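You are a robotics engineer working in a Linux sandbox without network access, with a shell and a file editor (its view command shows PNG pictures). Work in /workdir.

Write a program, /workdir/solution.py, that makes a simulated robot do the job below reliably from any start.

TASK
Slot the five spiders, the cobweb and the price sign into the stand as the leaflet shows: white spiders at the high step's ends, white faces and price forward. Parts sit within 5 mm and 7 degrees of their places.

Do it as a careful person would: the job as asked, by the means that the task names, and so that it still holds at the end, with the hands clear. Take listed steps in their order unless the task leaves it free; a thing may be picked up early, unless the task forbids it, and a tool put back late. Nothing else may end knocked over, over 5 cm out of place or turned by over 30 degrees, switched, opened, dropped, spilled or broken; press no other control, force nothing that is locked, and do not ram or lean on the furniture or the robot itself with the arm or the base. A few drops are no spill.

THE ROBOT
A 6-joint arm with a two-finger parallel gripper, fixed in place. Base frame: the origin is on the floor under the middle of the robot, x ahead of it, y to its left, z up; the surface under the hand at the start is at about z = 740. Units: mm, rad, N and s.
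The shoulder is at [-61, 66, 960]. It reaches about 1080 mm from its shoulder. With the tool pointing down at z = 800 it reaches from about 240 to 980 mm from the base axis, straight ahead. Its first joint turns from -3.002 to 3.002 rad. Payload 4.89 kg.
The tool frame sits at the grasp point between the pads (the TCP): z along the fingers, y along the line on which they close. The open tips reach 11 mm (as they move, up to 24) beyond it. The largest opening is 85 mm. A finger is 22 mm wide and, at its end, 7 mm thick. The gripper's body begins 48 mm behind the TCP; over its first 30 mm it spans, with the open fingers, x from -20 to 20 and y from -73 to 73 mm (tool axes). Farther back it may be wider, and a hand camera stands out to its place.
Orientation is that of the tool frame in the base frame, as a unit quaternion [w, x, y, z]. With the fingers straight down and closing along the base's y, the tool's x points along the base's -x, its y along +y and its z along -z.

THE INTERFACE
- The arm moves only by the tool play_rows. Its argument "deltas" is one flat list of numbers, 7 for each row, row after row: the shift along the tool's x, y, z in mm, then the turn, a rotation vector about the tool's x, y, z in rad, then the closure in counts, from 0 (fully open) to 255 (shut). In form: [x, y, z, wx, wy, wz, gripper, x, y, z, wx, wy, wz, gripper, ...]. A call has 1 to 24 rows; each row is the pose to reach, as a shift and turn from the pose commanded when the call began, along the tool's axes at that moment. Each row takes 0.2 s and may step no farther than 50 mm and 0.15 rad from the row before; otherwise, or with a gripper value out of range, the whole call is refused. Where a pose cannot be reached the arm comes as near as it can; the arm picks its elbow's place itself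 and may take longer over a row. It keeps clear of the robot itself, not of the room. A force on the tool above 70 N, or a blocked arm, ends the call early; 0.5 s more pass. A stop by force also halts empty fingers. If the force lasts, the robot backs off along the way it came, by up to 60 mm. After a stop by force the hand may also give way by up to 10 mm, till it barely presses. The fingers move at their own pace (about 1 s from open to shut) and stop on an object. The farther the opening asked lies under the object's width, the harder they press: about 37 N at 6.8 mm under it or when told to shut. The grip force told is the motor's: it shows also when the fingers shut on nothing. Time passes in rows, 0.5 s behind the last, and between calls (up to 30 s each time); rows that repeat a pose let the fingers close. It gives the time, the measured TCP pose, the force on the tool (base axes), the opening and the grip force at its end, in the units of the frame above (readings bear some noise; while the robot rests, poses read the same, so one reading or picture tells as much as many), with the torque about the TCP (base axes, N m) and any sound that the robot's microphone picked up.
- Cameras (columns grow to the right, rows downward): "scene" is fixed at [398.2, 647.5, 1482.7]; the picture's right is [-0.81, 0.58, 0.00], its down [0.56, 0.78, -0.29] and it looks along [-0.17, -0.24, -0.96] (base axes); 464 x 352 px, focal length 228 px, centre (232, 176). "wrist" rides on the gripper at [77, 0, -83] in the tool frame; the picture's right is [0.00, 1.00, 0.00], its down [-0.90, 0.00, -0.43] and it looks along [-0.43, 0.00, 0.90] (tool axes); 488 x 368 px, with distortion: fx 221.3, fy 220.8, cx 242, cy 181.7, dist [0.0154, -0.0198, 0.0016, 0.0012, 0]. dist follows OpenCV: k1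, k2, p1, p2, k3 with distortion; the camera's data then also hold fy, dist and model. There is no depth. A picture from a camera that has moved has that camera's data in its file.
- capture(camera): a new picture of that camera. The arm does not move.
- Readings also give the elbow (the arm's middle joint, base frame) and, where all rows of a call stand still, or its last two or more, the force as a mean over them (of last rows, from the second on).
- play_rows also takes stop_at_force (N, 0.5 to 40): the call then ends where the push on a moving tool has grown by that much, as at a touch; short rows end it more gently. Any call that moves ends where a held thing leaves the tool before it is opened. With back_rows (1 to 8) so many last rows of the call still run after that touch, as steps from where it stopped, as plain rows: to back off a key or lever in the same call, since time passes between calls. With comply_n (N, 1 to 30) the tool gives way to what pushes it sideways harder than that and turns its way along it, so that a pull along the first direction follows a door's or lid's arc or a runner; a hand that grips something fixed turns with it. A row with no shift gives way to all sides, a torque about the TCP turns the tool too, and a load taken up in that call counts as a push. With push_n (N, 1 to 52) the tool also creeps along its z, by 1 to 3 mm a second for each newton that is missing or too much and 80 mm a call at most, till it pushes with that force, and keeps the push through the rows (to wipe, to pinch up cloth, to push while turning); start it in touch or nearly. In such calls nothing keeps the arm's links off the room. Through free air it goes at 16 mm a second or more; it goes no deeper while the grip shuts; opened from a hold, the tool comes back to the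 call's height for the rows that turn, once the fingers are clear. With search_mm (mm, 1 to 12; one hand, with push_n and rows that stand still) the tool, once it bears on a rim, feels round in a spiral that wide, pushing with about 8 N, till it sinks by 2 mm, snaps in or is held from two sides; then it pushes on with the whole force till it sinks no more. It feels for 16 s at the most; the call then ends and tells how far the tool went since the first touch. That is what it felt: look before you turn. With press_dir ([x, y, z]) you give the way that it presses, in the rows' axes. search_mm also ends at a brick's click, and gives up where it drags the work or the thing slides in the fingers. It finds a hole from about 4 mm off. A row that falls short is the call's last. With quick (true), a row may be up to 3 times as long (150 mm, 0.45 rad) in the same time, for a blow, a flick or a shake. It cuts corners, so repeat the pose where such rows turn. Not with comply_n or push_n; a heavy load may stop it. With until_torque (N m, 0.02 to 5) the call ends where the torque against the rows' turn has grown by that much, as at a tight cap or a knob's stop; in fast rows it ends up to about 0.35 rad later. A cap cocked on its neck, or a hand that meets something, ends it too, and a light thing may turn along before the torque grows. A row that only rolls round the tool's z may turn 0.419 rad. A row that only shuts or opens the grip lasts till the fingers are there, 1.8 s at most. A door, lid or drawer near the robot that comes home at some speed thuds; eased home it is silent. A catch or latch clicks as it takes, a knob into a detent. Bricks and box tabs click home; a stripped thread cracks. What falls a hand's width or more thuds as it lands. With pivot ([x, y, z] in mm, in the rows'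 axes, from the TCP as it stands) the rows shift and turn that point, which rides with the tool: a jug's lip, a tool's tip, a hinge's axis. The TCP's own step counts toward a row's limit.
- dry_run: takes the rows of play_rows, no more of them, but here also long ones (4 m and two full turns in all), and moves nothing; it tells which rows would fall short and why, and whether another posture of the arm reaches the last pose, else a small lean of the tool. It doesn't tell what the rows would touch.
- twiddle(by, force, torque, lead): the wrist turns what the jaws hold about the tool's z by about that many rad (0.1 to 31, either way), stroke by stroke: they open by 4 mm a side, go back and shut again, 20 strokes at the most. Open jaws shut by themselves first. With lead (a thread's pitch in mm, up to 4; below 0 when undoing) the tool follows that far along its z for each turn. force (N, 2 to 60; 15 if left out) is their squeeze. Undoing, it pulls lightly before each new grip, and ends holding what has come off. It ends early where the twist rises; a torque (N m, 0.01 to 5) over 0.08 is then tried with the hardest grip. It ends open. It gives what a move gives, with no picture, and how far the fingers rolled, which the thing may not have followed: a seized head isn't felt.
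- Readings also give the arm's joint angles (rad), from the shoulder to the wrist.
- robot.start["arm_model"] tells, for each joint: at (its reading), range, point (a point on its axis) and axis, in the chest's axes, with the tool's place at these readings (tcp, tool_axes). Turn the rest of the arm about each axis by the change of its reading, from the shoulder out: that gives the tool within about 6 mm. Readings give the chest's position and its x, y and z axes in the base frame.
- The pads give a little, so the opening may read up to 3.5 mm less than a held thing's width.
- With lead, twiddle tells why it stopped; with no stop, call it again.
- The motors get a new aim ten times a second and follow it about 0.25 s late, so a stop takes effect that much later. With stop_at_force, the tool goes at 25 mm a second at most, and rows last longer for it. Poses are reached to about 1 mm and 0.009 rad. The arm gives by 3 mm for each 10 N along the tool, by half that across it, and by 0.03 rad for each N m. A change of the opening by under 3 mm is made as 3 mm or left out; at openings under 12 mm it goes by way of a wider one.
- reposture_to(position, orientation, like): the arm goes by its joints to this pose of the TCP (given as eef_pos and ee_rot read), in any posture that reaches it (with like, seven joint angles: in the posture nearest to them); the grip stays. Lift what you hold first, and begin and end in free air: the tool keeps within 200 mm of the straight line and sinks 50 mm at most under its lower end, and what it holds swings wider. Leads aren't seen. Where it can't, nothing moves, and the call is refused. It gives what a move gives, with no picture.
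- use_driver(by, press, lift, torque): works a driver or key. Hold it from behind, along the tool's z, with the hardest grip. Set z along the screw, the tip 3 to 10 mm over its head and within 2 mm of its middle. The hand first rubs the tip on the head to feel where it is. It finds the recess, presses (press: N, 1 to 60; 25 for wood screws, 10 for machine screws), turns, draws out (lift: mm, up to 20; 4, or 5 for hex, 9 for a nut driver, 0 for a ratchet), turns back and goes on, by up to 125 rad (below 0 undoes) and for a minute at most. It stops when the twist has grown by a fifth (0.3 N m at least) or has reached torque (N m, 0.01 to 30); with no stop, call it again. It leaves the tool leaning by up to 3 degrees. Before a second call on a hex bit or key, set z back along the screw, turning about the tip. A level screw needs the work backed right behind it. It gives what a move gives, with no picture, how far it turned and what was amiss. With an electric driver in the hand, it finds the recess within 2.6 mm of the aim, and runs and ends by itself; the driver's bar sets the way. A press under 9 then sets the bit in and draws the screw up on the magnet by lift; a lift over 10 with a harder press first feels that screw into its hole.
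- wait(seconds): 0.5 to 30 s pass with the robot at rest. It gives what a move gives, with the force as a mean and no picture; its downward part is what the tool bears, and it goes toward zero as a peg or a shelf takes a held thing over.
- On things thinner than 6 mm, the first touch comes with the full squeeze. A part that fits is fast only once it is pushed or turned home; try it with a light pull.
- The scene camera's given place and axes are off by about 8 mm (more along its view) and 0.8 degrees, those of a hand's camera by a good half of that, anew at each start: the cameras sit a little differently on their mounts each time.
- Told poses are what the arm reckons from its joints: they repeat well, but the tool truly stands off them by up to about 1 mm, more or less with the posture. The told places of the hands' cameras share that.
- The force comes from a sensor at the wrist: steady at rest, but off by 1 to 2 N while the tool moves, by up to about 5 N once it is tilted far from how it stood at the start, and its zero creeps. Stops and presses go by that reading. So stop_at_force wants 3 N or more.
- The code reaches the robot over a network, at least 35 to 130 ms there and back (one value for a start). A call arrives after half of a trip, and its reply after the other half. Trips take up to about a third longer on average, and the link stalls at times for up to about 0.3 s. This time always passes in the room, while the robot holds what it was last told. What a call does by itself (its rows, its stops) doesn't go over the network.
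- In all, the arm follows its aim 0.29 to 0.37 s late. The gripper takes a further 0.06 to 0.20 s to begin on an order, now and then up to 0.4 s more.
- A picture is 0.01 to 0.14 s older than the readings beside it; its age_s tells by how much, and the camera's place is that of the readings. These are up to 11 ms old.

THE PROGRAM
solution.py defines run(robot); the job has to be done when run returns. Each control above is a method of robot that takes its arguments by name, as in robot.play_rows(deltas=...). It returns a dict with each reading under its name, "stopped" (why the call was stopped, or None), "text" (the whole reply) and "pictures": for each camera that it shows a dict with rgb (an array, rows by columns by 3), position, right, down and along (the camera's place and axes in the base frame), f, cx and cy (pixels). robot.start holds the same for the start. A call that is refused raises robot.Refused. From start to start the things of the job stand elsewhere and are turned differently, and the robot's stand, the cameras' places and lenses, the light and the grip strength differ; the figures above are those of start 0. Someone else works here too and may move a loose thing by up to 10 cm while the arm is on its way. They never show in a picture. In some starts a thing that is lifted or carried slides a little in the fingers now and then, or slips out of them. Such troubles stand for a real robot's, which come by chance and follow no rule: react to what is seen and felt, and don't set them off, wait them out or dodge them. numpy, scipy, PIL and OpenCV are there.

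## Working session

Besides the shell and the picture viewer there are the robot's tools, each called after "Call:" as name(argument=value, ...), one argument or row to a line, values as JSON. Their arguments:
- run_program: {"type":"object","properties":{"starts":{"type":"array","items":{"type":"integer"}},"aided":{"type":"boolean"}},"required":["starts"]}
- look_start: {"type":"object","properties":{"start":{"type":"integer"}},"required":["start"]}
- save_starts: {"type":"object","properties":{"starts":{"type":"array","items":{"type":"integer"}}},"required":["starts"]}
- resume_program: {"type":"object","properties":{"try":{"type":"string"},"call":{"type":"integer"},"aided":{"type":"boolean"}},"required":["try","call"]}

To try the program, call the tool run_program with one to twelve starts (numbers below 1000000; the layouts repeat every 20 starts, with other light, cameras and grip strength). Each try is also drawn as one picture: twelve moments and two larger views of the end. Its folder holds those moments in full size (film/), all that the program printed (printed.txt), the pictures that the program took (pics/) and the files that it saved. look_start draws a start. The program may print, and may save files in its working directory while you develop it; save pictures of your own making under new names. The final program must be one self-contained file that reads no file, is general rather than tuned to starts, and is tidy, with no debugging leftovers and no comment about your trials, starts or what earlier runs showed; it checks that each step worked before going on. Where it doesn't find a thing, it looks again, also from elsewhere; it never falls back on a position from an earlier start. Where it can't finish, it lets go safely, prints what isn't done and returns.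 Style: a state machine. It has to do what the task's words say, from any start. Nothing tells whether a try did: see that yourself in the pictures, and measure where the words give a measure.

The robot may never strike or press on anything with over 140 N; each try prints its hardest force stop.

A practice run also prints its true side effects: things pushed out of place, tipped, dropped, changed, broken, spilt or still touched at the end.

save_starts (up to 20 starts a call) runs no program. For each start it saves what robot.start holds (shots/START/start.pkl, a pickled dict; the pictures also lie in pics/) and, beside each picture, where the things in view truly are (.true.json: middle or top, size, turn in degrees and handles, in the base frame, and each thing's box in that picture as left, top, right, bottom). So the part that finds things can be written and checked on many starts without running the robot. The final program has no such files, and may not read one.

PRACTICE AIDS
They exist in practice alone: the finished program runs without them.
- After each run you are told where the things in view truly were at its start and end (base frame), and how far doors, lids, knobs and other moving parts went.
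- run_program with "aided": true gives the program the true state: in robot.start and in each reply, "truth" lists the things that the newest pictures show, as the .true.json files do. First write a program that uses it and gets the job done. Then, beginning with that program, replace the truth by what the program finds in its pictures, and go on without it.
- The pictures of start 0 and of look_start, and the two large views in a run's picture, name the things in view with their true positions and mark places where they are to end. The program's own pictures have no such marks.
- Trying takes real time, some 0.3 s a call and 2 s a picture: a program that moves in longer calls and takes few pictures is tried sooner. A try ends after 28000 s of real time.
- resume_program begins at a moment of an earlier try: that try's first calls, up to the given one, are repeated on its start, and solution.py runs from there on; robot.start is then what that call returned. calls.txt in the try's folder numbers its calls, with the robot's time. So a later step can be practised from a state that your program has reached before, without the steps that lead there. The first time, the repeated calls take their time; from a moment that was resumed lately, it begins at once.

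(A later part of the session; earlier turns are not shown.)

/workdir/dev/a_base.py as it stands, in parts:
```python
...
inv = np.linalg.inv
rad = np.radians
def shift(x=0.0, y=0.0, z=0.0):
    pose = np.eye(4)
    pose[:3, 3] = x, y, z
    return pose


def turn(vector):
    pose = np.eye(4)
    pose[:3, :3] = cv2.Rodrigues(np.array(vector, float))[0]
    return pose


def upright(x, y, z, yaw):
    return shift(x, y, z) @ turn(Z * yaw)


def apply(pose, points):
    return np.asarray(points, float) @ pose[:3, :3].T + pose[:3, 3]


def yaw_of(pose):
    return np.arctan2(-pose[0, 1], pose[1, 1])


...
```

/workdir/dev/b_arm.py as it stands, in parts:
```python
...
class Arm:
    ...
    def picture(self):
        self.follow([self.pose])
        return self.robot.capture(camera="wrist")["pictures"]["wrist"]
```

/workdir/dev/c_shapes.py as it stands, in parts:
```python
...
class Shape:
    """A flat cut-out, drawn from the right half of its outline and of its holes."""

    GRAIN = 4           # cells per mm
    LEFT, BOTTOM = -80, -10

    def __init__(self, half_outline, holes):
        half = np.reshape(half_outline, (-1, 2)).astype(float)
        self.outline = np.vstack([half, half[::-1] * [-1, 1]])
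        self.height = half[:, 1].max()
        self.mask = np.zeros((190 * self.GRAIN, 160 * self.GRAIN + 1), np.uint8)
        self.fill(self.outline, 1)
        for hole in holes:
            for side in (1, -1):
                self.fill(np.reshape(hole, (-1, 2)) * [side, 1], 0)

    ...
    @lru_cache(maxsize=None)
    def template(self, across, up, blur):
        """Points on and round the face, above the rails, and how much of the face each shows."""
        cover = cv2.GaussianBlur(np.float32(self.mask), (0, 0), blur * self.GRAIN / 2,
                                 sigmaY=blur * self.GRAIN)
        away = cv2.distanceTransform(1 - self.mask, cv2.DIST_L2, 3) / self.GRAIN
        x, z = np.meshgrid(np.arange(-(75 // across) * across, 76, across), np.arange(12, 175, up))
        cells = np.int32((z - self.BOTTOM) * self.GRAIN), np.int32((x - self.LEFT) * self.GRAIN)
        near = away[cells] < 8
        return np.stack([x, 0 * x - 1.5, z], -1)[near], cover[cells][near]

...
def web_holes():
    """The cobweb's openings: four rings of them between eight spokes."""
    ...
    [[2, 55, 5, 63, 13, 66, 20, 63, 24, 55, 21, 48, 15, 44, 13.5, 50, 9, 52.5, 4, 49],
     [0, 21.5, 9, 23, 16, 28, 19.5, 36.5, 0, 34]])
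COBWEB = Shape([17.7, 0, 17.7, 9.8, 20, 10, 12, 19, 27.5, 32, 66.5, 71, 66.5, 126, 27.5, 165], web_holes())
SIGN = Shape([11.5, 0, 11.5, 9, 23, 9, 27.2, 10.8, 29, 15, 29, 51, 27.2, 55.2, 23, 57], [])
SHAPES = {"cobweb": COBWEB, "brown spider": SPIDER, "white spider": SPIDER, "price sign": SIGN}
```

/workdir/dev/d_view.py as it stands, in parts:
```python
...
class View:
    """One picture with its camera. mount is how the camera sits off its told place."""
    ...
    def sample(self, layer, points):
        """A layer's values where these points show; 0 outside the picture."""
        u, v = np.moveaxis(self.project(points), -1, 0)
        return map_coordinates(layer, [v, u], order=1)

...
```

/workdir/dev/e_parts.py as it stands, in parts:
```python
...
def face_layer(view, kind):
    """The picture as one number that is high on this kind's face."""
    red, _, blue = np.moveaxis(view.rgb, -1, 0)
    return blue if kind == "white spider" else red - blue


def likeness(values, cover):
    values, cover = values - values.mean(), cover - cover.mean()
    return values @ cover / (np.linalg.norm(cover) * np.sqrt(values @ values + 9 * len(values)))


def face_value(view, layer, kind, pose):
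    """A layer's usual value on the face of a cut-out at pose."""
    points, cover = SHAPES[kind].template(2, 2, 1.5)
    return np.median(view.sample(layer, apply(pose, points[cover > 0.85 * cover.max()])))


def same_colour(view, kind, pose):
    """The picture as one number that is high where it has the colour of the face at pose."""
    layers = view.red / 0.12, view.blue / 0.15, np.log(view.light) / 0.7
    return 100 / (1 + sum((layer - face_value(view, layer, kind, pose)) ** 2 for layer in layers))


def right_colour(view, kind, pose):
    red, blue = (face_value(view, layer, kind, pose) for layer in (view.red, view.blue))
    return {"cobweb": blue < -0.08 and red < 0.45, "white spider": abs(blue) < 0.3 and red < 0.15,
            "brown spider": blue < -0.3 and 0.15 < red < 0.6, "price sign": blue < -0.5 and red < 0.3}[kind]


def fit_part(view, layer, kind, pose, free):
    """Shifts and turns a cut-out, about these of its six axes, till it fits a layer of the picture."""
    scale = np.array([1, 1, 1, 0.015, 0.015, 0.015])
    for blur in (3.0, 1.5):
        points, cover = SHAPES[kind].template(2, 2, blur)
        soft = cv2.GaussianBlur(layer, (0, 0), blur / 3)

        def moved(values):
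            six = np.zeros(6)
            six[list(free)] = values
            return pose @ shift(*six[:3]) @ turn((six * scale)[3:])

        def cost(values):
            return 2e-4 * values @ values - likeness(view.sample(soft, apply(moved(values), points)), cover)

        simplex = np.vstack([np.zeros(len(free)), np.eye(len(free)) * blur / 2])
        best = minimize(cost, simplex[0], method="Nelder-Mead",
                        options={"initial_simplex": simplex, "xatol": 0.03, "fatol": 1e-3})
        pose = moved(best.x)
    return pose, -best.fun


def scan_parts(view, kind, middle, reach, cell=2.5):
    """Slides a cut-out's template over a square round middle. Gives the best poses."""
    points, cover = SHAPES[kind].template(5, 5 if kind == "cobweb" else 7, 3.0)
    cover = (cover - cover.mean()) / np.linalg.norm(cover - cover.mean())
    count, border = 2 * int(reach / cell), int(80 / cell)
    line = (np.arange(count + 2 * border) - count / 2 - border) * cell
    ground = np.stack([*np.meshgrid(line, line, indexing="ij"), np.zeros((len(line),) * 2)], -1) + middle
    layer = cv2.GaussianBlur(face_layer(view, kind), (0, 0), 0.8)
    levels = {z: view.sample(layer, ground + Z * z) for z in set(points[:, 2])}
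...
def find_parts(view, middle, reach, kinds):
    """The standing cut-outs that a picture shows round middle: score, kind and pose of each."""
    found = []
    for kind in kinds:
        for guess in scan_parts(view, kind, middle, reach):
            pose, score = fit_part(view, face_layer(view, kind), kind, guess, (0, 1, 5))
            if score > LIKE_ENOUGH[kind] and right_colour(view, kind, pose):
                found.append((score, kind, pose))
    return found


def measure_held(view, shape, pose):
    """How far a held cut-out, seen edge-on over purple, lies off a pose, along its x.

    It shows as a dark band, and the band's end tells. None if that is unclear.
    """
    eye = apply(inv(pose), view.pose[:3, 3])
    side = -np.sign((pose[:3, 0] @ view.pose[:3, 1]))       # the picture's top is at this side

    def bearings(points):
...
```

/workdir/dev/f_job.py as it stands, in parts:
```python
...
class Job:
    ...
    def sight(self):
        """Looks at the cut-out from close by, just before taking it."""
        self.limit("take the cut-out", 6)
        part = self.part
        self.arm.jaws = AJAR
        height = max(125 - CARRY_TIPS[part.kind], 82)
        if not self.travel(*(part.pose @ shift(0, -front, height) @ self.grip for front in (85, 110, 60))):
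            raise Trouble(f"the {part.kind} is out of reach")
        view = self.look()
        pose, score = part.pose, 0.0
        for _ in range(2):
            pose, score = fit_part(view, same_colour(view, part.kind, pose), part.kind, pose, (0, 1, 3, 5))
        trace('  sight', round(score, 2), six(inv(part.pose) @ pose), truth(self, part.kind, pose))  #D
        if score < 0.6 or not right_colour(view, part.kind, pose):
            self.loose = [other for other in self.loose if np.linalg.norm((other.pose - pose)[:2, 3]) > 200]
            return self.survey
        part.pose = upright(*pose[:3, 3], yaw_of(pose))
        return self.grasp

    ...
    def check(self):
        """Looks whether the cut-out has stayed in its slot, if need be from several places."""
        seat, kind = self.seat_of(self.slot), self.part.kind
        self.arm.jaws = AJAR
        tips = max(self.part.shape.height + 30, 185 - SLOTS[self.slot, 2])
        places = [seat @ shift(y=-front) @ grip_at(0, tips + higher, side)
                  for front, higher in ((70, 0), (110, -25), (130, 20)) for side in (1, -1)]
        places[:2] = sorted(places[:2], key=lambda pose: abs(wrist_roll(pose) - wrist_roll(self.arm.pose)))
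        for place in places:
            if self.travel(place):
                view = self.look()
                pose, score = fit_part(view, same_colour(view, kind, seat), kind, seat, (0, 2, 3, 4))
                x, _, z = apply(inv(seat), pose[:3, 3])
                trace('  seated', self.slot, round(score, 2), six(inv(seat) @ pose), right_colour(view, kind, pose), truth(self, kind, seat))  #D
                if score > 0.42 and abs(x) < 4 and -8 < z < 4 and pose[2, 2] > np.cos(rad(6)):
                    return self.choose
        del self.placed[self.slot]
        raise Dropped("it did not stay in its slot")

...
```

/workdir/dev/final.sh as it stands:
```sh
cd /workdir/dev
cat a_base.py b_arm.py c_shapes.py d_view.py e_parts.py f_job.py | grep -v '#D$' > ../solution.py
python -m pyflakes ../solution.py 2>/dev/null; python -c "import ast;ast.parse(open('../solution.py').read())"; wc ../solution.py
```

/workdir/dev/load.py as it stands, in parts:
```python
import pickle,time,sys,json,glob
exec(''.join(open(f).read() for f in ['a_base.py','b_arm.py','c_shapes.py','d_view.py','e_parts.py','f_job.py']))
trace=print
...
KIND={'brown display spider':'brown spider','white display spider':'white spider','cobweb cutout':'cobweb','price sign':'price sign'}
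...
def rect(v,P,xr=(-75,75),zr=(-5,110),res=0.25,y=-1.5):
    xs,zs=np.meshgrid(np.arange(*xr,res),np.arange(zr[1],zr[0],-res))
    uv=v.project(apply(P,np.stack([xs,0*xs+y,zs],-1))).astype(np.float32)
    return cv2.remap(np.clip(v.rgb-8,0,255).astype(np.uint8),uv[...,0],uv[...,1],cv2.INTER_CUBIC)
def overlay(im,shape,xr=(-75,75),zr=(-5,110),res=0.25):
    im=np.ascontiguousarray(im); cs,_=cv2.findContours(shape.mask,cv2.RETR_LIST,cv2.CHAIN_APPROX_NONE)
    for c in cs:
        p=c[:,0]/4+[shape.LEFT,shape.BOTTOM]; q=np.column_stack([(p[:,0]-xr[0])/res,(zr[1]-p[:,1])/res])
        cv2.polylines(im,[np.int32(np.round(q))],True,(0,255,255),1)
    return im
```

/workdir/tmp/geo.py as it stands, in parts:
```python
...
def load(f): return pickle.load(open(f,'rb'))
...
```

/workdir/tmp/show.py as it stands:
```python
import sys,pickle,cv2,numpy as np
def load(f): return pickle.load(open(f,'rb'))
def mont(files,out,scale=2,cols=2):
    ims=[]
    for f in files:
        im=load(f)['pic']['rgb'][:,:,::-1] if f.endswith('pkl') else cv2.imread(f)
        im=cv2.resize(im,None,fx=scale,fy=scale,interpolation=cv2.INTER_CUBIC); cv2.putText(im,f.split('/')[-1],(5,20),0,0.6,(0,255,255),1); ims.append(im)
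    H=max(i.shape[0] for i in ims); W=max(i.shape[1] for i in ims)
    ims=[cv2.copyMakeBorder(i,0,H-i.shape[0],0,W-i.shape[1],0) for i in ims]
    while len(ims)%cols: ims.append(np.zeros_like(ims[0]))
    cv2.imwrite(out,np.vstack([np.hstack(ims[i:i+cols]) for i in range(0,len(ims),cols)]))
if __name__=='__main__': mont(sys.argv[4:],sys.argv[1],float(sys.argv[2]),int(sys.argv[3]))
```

```bash
cd /workdir/dev; python - <<'E'
def sub(f,a,b):
    s=open(f).read(); assert s.count(a)==1,(f,a,s.count(a)); open(f,'w').write(s.replace(a,b))
s=open('e_parts.py').read()
a=s.index('def fit_part'); b=s.index('def scan_parts')
s=s[:a]+'''def agreement(sights, kind, pose, blur):
    """How well a cut-out at pose fits these sights, each a view and a layer of its picture."""
    points, cover = SHAPES[kind].template(2, 2, blur)
    points = apply(pose, points)
    return np.mean([likeness(view.sample(layer, points), cover) for view, layer in sights])


def fit_part(sights, kind, pose, free):
    """Shifts and turns a cut-out, about these of its six axes, till it fits the sights."""
    scale = np.array([1, 1, 1, 0.015, 0.015, 0.015])
    pivot = shift(z=SHAPES[kind].height / 2 if len(free) == 6 else 0)
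    for blur in (3.0, 1.5):
        soft = [(view, cv2.GaussianBlur(layer, (0, 0), blur / 3)) for view, layer in sights]

        def moved(values):
            six = np.zeros(6)
            six[list(free)] = values
            return pose @ pivot @ shift(*six[:3]) @ turn((six * scale)[3:]) @ inv(pivot)

        def cost(values):
            return 2e-4 * values @ values - agreement(soft, kind, moved(values), blur)

        simplex = np.vstack([np.zeros(len(free)), np.eye(len(free)) * blur / 2])
        best = minimize(cost, simplex[0], method="Nelder-Mead",
                        options={"initial_simplex": simplex, "xatol": 0.03, "fatol": 1e-3})
        pose = moved(best.x)
    return pose, -best.fun


def refit_part(views, kind, pose, free):
    """Fits a cut-out that is already near pose by the colour that its face has there."""
    for _ in range(2):
        pose, score = fit_part([(view, same_colour(view, kind, pose)) for view in views], kind, pose, free)
    return pose, score


'''+s[b:]
s=s.replace('fit_part(view, face_layer(view, kind), kind, guess, (0, 1, 5))','fit_part([(view, face_layer(view, kind))], kind, guess, (0, 1, 5))')
a=s.index('def measure_held')
s=s[:a]+'''def scan_fallen(view, layer, shape, middle, reach, cell=3.0):
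    """Slides a cut-out, turned and tilted every way, over a square round middle.

    Gives the best poses of its middle, with the face that shows as its front.
    """
    line = np.arange(-reach - 90, reach + 90, cell)
    x, y = np.meshgrid(line, line)
    image = view.sample(cv2.GaussianBlur(layer, (0, 0), 0.8), np.stack([x, y, 0 * x], -1) + middle)
    image += 6 * (-1) ** np.indices(image.shape).sum(0)     # keeps plain ground from matching
    mask = cv2.GaussianBlur(np.float32(shape.mask), (0, 0), 1.5 * shape.GRAIN)
    centre = np.array([-shape.LEFT, shape.height / 2 - shape.BOTTOM]) * shape.GRAIN
    ray = (middle - view.pose[:3, 3]) / (middle - view.pose[:3, 3])[2]
    found = []
    for tilt, count in ((0, 1), (25, 6), (45, 10), (62, 12)):
        for toward, spin in product(np.arange(count) * 2 * np.pi / count, rad(np.arange(0, 360, 12))):
            lie = turn(turn(Z * toward)[:3, 0] * rad(tilt)) @ turn(Z * spin) @ turn(X * -np.pi / 2)
            flat = (lie[:2, [0, 2]] - np.outer(ray[:2], lie[2, [0, 2]])) / cell
            half = np.int32(np.abs((shape.outline - [0, shape.height / 2]) @ flat.T).max(0) + 3)
            warp = np.column_stack([flat / shape.GRAIN, half - flat @ centre / shape.GRAIN])
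            scores = cv2.matchTemplate(image, cv2.warpAffine(mask, warp, 2 * half + 1), cv2.TM_CCOEFF_NORMED)
            _, score, _, corner = cv2.minMaxLoc(scores)
            if abs(np.linalg.det(flat)) * cell ** 2 > 0.4:
                found.append((score, shift(*middle + np.r_[line[corner + half], 0]) @ lie))
    poses = []
    for _, pose in sorted(found, key=lambda entry: -entry[0])[:150]:
        if all(np.abs(pose - other)[:3].dot([1, 1, 1, 0.03]).max() > 0.9 for other in poses):
            poses.append(pose)
    return poses[:20]


def find_fallen(views, kind, middle, reach, others):
    """Score and pose of a cut-out lying or leaning round middle, other than those at known poses."""
    shape, eye = SHAPES[kind], views[0].pose[:3, 3]
    centre, guesses = shift(z=shape.height / 2), []
    for face in {"brown spider", "white spider" if kind == "white spider" else "brown spider"}:
        sights = [(view, cv2.GaussianBlur(face_layer(view, face), (0, 0), 1.5)) for view in views]
        for pose in scan_fallen(views[0], face_layer(views[0], face), shape, middle + Z * 25, reach):
            ray = (pose[:3, 3] - eye) / (pose[:3, 3] - eye)[2]
            poses = [shift(*ray * height) @ pose @ inv(centre) for height in range(-24, 90, 6)]
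            guesses.append(max(((agreement(sights, kind, pose, 4.0), face, pose) for pose in poses),
                               key=lambda guess: guess[0]))
    best = 0.0, None
    for _, face, pose in sorted(guesses, key=lambda guess: -guess[0])[:5]:
        pose, _ = fit_part([(view, face_layer(view, face)) for view in views], kind, pose, range(6))
        pose, score = refit_part(views, kind, pose, range(6))
        trace('    cand', face[:3], round(score, 2), (pose @ centre)[:3, 3], np.degrees(np.arccos(-pose[2, 1])).round())  #D
        if score > best[0] and all(np.linalg.norm(((pose - other) @ centre)[:3, 3]) > 15 for other in others):
            best = score, pose
    return best


'''+s[a:]
open('e_parts.py','w').write(s)
sub('f_job.py','''        pose, score = part.pose, 0.0
        for _ in range(2):
            pose, score = fit_part(view, same_colour(view, part.kind, pose), part.kind, pose, (0, 1, 3, 5))
''','''        pose, score = refit_part([view], part.kind, part.pose, (0, 1, 3, 5))
''')
sub('f_job.py','fit_part(view, same_colour(view, kind, seat), kind, seat, (0, 2, 3, 4))','refit_part([view], kind, seat, (0, 2, 3, 4))')
E
cat > t_fall.py <<'E'
exec(open('load.py').read())
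for run,vs,kind,mid in (('021_start16',(10,9,11),'cobweb',(200,650)),('024_start0',(24,25),'brown spider',(330,470)),('024_start2',(20,21),'brown spider',(117,786))):
    D=[pickle.load(open(f'../runs/{run}/v{n:03d}.pkl','rb')) for n in vs]
    V=[View(d['pic'],d['mount']) for d in D if not d['holding']]
    t=time.time(); s,p=find_fallen(V,kind,np.r_[mid,740.5],150,[]); print(run,len(V),s,time.time()-t)
    print([(t['centre'],t['yaw'],t['tilt']) for t in D[-1]['truth'] if KIND.get(t['name'])==kind], np.degrees(yaw_of(p)))
E
python t_fall.py
```

```text
    cand bro 0.14 [348.15 641.84 785.69] 40.0
    cand bro 0.13 [364.17 652.09 784.41] 38.0
    cand bro -0.01 [335.78 679.77 782.41] 35.0
    cand bro 0.09 [237.95 593.58 798.87] 65.0
    cand bro 0.04 [331.02 728.36 800.06] 61.0
021_start16 3 0.14041656240109474 11.337463140487671
[([260.0, 612.0, 741.0], -155.0, 0)] 142.8665242515163
    cand bro 0.15 [269.56 514.44 732.04] 54.0
    cand bro 0.26 [292.84 512.59 766.02] 69.0
    cand bro 0.27 [491.14 544.4  780.95] 49.0
    cand bro 0.29 [505.52 539.02 761.76] 33.0
    cand bro 0.21 [292.98 526.31 736.89] 46.0
024_start0 2 0.2948735172494579 6.258308410644531
[([18.0, 661.0, 803.0], -40.0, 90), ([349.0, 476.0, 801.0], 139.0, 53), ([614.0, 262.0, 803.0], -54.0, 90)] 125.14099129089468
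    cand bro 0.95 [137.79 808.81 797.66] 50.0
    cand bro 0.68 [135.49 810.03 796.83] 48.0
    cand bro 0.52 [131.98 807.36 793.01] 48.0
    cand bro 0.53 [132.18 808.59 794.7 ] 47.0
    cand bro 0.37 [138.8  804.87 781.71] 26.0
024_start2 2 0.9527653494043593 5.505046844482422
[([137.0, 809.0, 798.0], -42.0, 50), ([605.0, 314.0, 803.0], -45.0, 90), ([690.0, 399.0, 803.0], -45.0, 90)] -42.78839878550019
```

```bash
cd /workdir; python tmp/show.py tmp/m.png 0.8 3 runs/024_start0/v024.pkl runs/021_start16/v010.pkl runs/021_start16/v011.pkl
```

```text
(no output)
```

View /workdir/tmp/m.png

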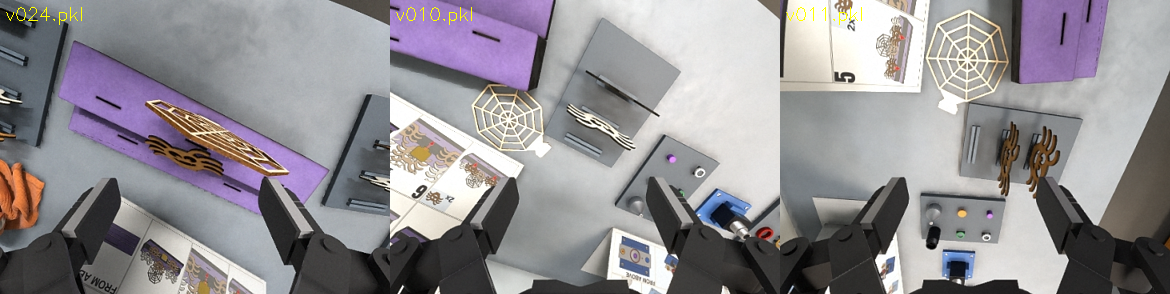

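```bash
cd /workdir/dev; python - <<'E'
s=open('e_parts.py').read()
a=s.index('def find_fallen'); b=s.index('def measure_held')
s=s[:a]+'''def find_fallen(views, kind, middle, reach, others):
    """Score and pose of a cut-out lying or leaning round middle, other than those at known poses."""
    shape, guesses = SHAPES[kind], []
    centre = shift(z=shape.height / 2)
    for face in ("brown spider", "white spider"):       # by its tint, and by its brightness
        sights = [(view, cv2.GaussianBlur(face_layer(view, face), (0, 0), 1.0)) for view in views]
        for view, layer in sights:
            for pose in scan_fallen(view, layer, shape, middle + Z * 25, reach):
                ray = (pose - view.pose)[:3, 3] / (pose - view.pose)[2, 3]
                poses = [shift(*ray * height) @ pose @ inv(centre) for height in range(-24, 90, 6)]
                scores = [agreement(sights, kind, pose, 3.0) for pose in poses]
                guesses.append((max(scores), sights, poses[np.argmax(scores)]))
    best = 0.0, None
    for first, sights, pose in sorted(guesses, key=lambda guess: -guess[0])[:10]:
        pose, score = refit_part(views, kind, fit_part(sights, kind, pose, range(6))[0], range(6))
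        trace('    cand', round(first, 2), round(score, 2), (pose @ centre)[:3, 3], np.degrees(np.arccos(-pose[2, 1])).round())  #D
        if score > best[0] and all(np.linalg.norm(((pose - other) @ centre)[:3, 3]) > 15 for other in others):
            best = score, pose
        if best[0] > 0.8:
            break
    return best


'''+s[b:]
s=s.replace('''    points = apply(pose, points)
    return np.mean([likeness(view.sample(layer, points), cover) for view, layer in sights])
''','''    points = apply(pose, points)
    eyes = np.array([view.pose[:3, 3] for view, _ in sights]) - points.mean(0)
    facing = np.maximum(-eyes @ pose[:3, 1] / np.linalg.norm(eyes, axis=1), 0.2)
    return np.average([likeness(view.sample(layer, points), cover) for view, layer in sights], weights=facing)
''')
s=s.replace("view.sample(cv2.GaussianBlur(layer, (0, 0), 0.8), np.stack([x, y, 0 * x], -1) + middle)","view.sample(layer, np.stack([x, y, 0 * x], -1) + middle)").replace("return poses[:20]","return poses[:12]")
open('e_parts.py','w').write(s)
E
python t_fall.py
```

```text
    cand 0.38 0.06 [227.7  744.98 782.02] 46.0
    cand 0.36 0.09 [221.31 729.1  781.43] 30.0
    cand 0.35 0.1 [219.55 703.03 810.29] 56.0
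    cand 0.33 0.03 [244.4  729.32 770.81] 47.0
    cand 0.33 0.09 [233.03 734.   768.51] 41.0
    cand 0.32 0.07 [216.23 714.03 783.96] 45.0
    cand 0.31 0.09 [209.2  718.56 760.24] 51.0
    cand 0.31 0.06 [209.54 717.18 756.97] 53.0
    cand 0.31 0.19 [256.49 662.43 739.1 ] 26.0
    cand 0.3 0.1 [242.89 745.23 744.84] 15.0
021_start16 3 0.18659848758917105 40.29482388496399
[([260.0, 612.0, 741.0], -155.0, 0)] -125.92289221223587
    cand 0.49 0.89 [347.77 475.05 801.18] 54.0
024_start0 2 0.8896484339235473 3.706571340560913
[([18.0, 661.0, 803.0], -40.0, 90), ([349.0, 476.0, 801.0], 139.0, 53), ([614.0, 262.0, 803.0], -54.0, 90)] 123.52910342397709
    cand 0.62 0.95 [137.81 808.79 797.68] 50.0
024_start2 2 0.9535293493339009 4.05483603477478
[([137.0, 809.0, 798.0], -42.0, 50), ([605.0, 314.0, 803.0], -45.0, 90), ([690.0, 399.0, 803.0], -45.0, 90)] -42.7938727596607
```

```bash
cd /workdir/dev; python - <<'E'
def sub(f,a,b):
    s=open(f).read(); assert s.count(a)==1,(f,a,s.count(a)); open(f,'w').write(s.replace(a,b))
sub('c_shapes.py','''    """A flat cut-out, drawn from the right half of its outline and of its holes."""
''','''    """A flat cut-out, drawn from the right half of its outline and of its holes.

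    stroke is how wide its solid parts mostly are. But for its tab it looks the same when turned
    about the height hub by a whole turn over sides.
    """
''')
sub('c_shapes.py','''    def __init__(self, half_outline, holes):
''','''    def __init__(self, half_outline, holes, stroke, hub, sides):
        self.stroke = stroke
        self.alike = [shift(z=hub) @ turn(Y * 2 * np.pi * side / sides) @ shift(z=-hub) for side in range(sides)]
''')
sub('c_shapes.py','''    def template(self, across, up, blur):
        """Points on and round the face, above the rails, and how much of the face each shows."""''','''    def template(self, across, up, blur, bottom=12):
        """Points on and round the face, from bottom up, and how much of the face each shows."""''')
sub('c_shapes.py','np.arange(12, 175, up)','np.arange(bottom, 175, up)')
sub('c_shapes.py','19.5, 36.5, 0, 34]])','19.5, 36.5, 0, 34]], 30, 50, 1)')
sub('c_shapes.py','27.5, 165], web_holes())','27.5, 165],\n               web_holes(), 8, 98.5, 8)')
sub('c_shapes.py','23, 57], [])','23, 57], [], 60, 33, 2)')
sub('e_parts.py','''    points, cover = SHAPES[kind].template(2, 2, blur)
    points = apply(pose, points)
''','''    points, cover = SHAPES[kind].template(2, 2, blur, 12 if pose[2, 2] > 0.97 else -6)     # rails hide the tab
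    points = apply(pose, points)
''')
s=open('e_parts.py').read()
a=s.index('def find_fallen'); b=s.index('def measure_held')
s=s[:a]+'''def find_fallen(views, kind, middle, reach, others):
    """Score and pose of a cut-out lying or leaning round middle, other than those at known poses."""
    shape, guesses = SHAPES[kind], []
    centre, brush = shift(z=shape.height / 2), np.ones((shape.stroke + 1,) * 2)
    for face in ("brown spider", "white spider"):       # by its tint, and by its brightness
        layers = [cv2.morphologyEx(face_layer(view, face), cv2.MORPH_TOPHAT, brush) for view in views]
        sights = [(view, cv2.GaussianBlur(layer, (0, 0), 1.0)) for view, layer in zip(views, layers)]
        for view, layer in sights:
            for pose in scan_fallen(view, layer, shape, middle + Z * 25, reach):
                ray = (pose - view.pose)[:3, 3] / (pose - view.pose)[2, 3]
                poses = [shift(*ray * height) @ pose @ inv(centre) for height in range(-24, 90, 6)]
                scores = [agreement(sights, kind, pose, 3.0) for pose in poses]
                guesses.append((max(scores), sights, poses[np.argmax(scores)]))
    best = 0.0, None
    for first, sights, pose in sorted(guesses, key=lambda guess: -guess[0])[:10]:
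        pose, _ = fit_part(sights, kind, pose, range(6))
        sights = [(view, same_colour(view, kind, pose)) for view in views]
        pose = max((pose @ alike for alike in shape.alike), key=lambda pose: agreement(sights, kind, pose, 3.0))
        pose, score = refit_part(views, kind, pose, range(6))
        trace('    cand', round(first, 2), round(score, 2), (pose @ centre)[:3, 3], np.degrees(np.arccos(-pose[2, 1])).round())  #D
        if score > best[0] and all(np.linalg.norm(((pose - other) @ centre)[:3, 3]) > 15 for other in others):
            best = score, pose
        if best[0] > 0.8:
            break
    return best


'''+s[b:]
open('e_parts.py','w').write(s)
E
sed -i 's/(10,9,11)/(10,11)/' t_fall.py; python t_fall.py
```

```text
    cand 0.29 0.28 [260.06 613.15 746.45] 4.0
    cand 0.26 0.15 [253.49 600.1  768.  ] 28.0
    cand 0.25 0.14 [238.16 594.44 834.74] 60.0
    cand 0.25 0.29 [260.1  613.12 745.66] 3.0
    cand 0.22 0.14 [238.27 590.71 782.65] 42.0
    cand 0.21 0.17 [278.16 620.6  739.98] 7.0
    cand 0.2 0.13 [236.53 586.69 845.66] 46.0
    cand 0.2 0.29 [260.1  613.12 745.72] 3.0
    cand 0.2 0.17 [201.43 602.8  840.2 ] 62.0
    cand 0.2 0.16 [216.62 588.29 813.91] 54.0
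021_start16 2 0.2898580376638271 36.76078915596008
[([260.0, 612.0, 741.0], -155.0, 0)] 169.40531346651795
    cand 0.48 0.89 [347.71 474.97 801.1 ] 54.0
024_start0 2 0.8882964417578233 4.052868843078613
[([18.0, 661.0, 803.0], -40.0, 90), ([349.0, 476.0, 801.0], 139.0, 53), ([614.0, 262.0, 803.0], -54.0, 90)] 123.75379273474405
    cand 0.62 0.95 [137.85 808.89 797.61] 51.0
024_start2 2 0.9540399105518075 5.585242033004761
[([137.0, 809.0, 798.0], -42.0, 50), ([605.0, 314.0, 803.0], -45.0, 90), ([690.0, 399.0, 803.0], -45.0, 90)] -42.694123783320535
```

```bash
cd /workdir/dev; python - <<'E'
exec(open('load.py').read())
D=[pickle.load(open(f'../runs/021_start16/v{n:03d}.pkl','rb')) for n in (10,11)]
V=[View(d['pic'],d['mount']) for d in D]
ims=[]
for yaw in (-155,25):
  P=upright(260,612,742,rad(yaw))@turn(X*-np.pi/2)@shift(z=-83)
  for face in ('white spider','brown spider'):
    for br in (5,9):
      S=[(v,cv2.morphologyEx(face_layer(v,face), cv2.MORPH_TOPHAT, np.ones((br,br)))) for v in V]
      p,s=fit_part(S,'cobweb',P,range(6)); print(yaw,face,br,round(s,2),six(inv(P)@p))
  S=[(v,v.rgb[...,0]) for v in V]
  p,s=fit_part(S,'cobweb',P,range(6)); print(yaw,'red',round(s,2),six(inv(P)@p))
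  print('refit',refit_part(V,'cobweb',p,range(6))[1])
  ims.append(overlay(rect(V[1],p,zr=(-10,175),res=0.4),COBWEB,zr=(-10,175),res=0.4))
ims.append(rect(V[1],p,zr=(-10,175),res=0.4))
cv2.imwrite('../tmp/m.png',np.hstack(ims)[:,:,::-1])
E
```

```text
-155 white spider 5 0.64 [-1.07  0.16 -0.33 -0.06  0.19  0.14]
-155 white spider 9 0.58 [-1.03 -0.29 -0.33 -0.17  0.16  0.21]
-155 brown spider 5 0.4 [-0.29  4.94 -0.16  0.97 -0.16  0.59]
-155 brown spider 9 0.4 [-0.2   4.77 -0.15  1.01 -0.17  0.8 ]
-155 red 0.74 [-1.32  0.82 -0.33  0.31  0.26 -0.13]
refit 0.2886975337088175
25 white spider 5 0.18 [-12.73   3.18  -7.76   1.89   8.97  -1.  ]
25 white spider 9 0.15 [ 22.44  -4.81   5.72  -3.08 -10.32  -3.67]
25 brown spider 5 0.17 [-12.43   4.98  -6.     1.75   8.32  -2.93]
25 brown spider 9 0.19 [-13.53   3.82  -5.49   1.01   8.86  -3.44]
25 red 0.08 [ 13.87   8.09   7.96   1.26 -12.09   3.25]
refit 0.12665424636233383
```

View /workdir/tmp/m.png

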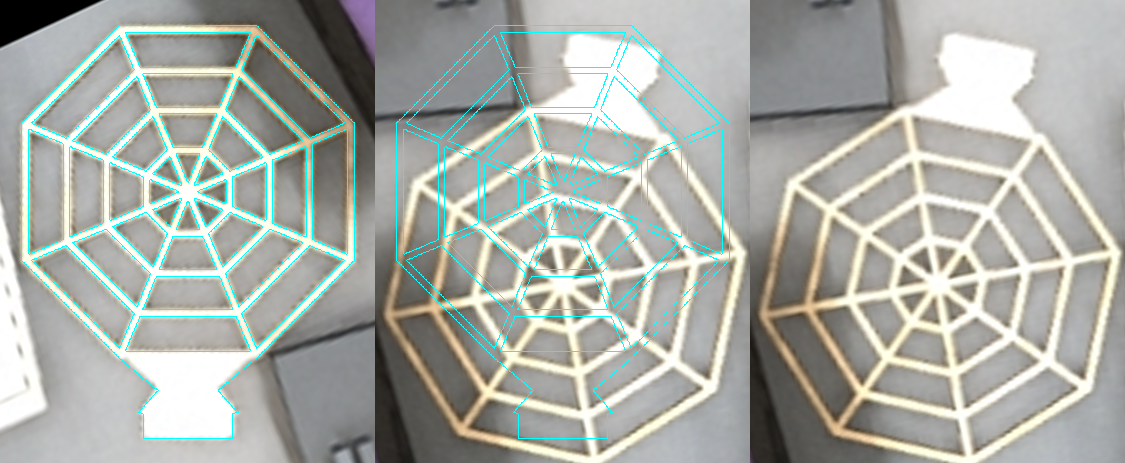

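```bash
cd /workdir/dev; python - <<'E'
def sub(f,a,b,n=1):
    s=open(f).read(); assert s.count(a)==n,(f,a,s.count(a)); open(f,'w').write(s.replace(a,b))
s=open('e_parts.py').read()
a=s.index('def same_colour'); b=s.index('def right_colour')
s=s[:a]+'''def telling_layer(view, kind, pose):
    """The mix of a picture's colours that best tells the face at pose from what is round it."""
    tints = view.red / 0.12, view.blue / 0.15, np.log(view.light) / 0.7
    unlike = sum((tint - face_value(view, tint, kind, pose)) ** 2 for tint in tints)
    layers = np.array([100 / (1 + unlike), *np.moveaxis(view.rgb, -1, 0)], np.float32)
    points, cover = SHAPES[kind].template(2, 2, 1.5)
    values = np.array([view.sample(layer, apply(pose, points)) for layer in layers])
    spread = np.cov(values, cover)
    mix = np.linalg.solve(spread[:4, :4] + 20 * np.eye(4), spread[:4, 4])
    return np.tensordot(mix / (np.linalg.norm(mix) + 1e-9), layers, 1)


'''+s[b:]
s=s.replace('same_colour','telling_layer')
a=s.index("    for tilt, count in ((0, 1)"); b=s.index("            half = np.int32")
s=s[:a]+'''    spins = np.linspace(0, 2 * np.pi / len(shape.alike), max(6, 30 // len(shape.alike)), endpoint=False)
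    for tilt, count, base in ((0, 1, 0), (0, 1, 20), (0, 1, 64), (12, 6, 5), (27, 8, 5), (45, 10, 10), (62, 12, 10)):
        above = view.pose[2, 3] - middle[2]
        scale = above / (above - base - np.sin(rad(tilt)) * shape.height / 2) / cell
        for toward, spin in product(np.arange(count) * 2 * np.pi / count, spins):
            lie = turn(turn(Z * toward)[:3, 0] * rad(tilt)) @ turn(Z * spin) @ turn(X * -np.pi / 2)
            flat = (lie[:2, [0, 2]] - np.outer(ray[:2], lie[2, [0, 2]])) * scale
'''+s[b:]
s=s.replace("abs(np.linalg.det(flat)) * cell ** 2 > 0.4","abs(np.linalg.det(flat / scale)) > 0.4")
s=s.replace("shape, middle + Z * 25, reach","shape, middle, reach").replace("range(-24, 90, 6)","range(0, 115, 6)")
open('e_parts.py','w').write(s)
E
python t_fall.py
cat > t_score3.py <<'E'
exec(open('load.py').read())
C=pickle.load(open('cases.pkl','rb'))
R={}
for tag,kind,pic,mount,pose,tc,name in C[::2]:
    v=View(pic,mount); free=(0,1,3,5) if tag=='sight' else (0,2,3,4)
    go=lambda p: refit_part([v],kind,p,free)
    p,s=go(pose); e=apply(inv(p@shift(z=SHAPES[kind].height/2+.5)),tc)
    dec=max([0]+[s2 for p2,s2 in (go(pose@shift(*o)) for o in ((30,0,0),(0,-25,0))) if np.linalg.norm((p2-p)[:3,3])>8])
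    R.setdefault((tag,kind),[]).append([s,dec,*e])
    if s<0.6: print(tag,kind,name,round(s,2),e.round(1))
for k in sorted(R):
    a=np.array(R[k]); print(k,len(a),'score min/med',a[:,0].min().round(2),np.median(a[:,0]).round(2),'decoy med/max',np.median(a[:,1]).round(2),a[:,1].max().round(2),'err mean',a[:,2:].mean(0).round(1),'max',abs(a[:,2:]).max(0).round(1))
E
python t_score3.py
```

```text
    cand 0.35 0.86 [260.49 613.11 741.24] 0.0
021_start16 2 0.8555576376071115 4.495645761489868
[([260.0, 612.0, 741.0], -155.0, 0)] 177.34285415711366
    cand 0.53 0.95 [348.02 475.33 801.2 ] 53.0
024_start0 2 0.9529547881714552 4.5266478061676025
[([18.0, 661.0, 803.0], -40.0, 90), ([349.0, 476.0, 801.0], 139.0, 53), ([614.0, 262.0, 803.0], -54.0, 90)] 123.67876935264971
    cand 0.7 0.98 [137.62 808.61 798.04] 50.0
024_start2 2 0.9752355652120326 5.409432888031006
[([137.0, 809.0, 798.0], -42.0, 50), ([605.0, 314.0, 803.0], -45.0, 90), ([690.0, 399.0, 803.0], -45.0, 90)] -41.90139716553885
seated cobweb 019_start1/v014 0.49 [-0.5 -0.2 -0.2]
seated cobweb 020_start3/v012 0.55 [ 1.   0.8 -0.9]
sight white spider 021_start2/v053 0.36 [ -7.7  28.2 -39.2]
sight white spider 021_start2/v079 0.35 [ -7.8  28.2 -39.3]
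seated brown spider 021_start9/v034 0.36 [-5.8 -1.1 -2.4]
seated cobweb 022_start3/v012 0.55 [ 0.7  1.3 -0.7]
('seated', 'brown spider') 16 score min/med 0.36 0.89 decoy med/max 0.31 0.38 err mean [ 0.   0.1 -0.7] max [5.8 1.1 2.4]
('seated', 'cobweb') 10 score min/med 0.49 0.75 decoy med/max 0.25 0.3 err mean [ 0.1  0.7 -0.7] max [1.6 1.5 1.5]
('seated', 'price sign') 4 score min/med 0.92 0.93 decoy med/max 0.55 0.55 err mean [ 0.   0.2 -4.1] max [1.  0.4 4.9]
('seated', 'white spider') 10 score min/med 0.79 0.9 decoy med/max 0.34 0.44 err mean [ 0.3  0.5 -1.2] max [1.5 1.7 2.3]
('sight', 'brown spider') 12 score min/med 0.94 0.95 decoy med/max 0.37 0.44 err mean [-0.  -0.2  0.4] max [1.5 1.  1. ]
('sight', 'cobweb') 6 score min/med 0.83 0.85 decoy med/max 0.26 0.28 err mean [-0.1  0.2 -0.1] max [1.  1.  0.7]
('sight', 'price sign') 3 score min/med 0.94 0.95 decoy med/max 0.72 0.74 err mean [-0.8 -1.2  0.2] max [1.  2.2 0.5]
('sight', 'white spider') 14 score min/med 0.35 0.92 decoy med/max 0.37 0.39 err mean [-1.2  4.3 -5.4] max [ 7.8 28.2 39.3]
```

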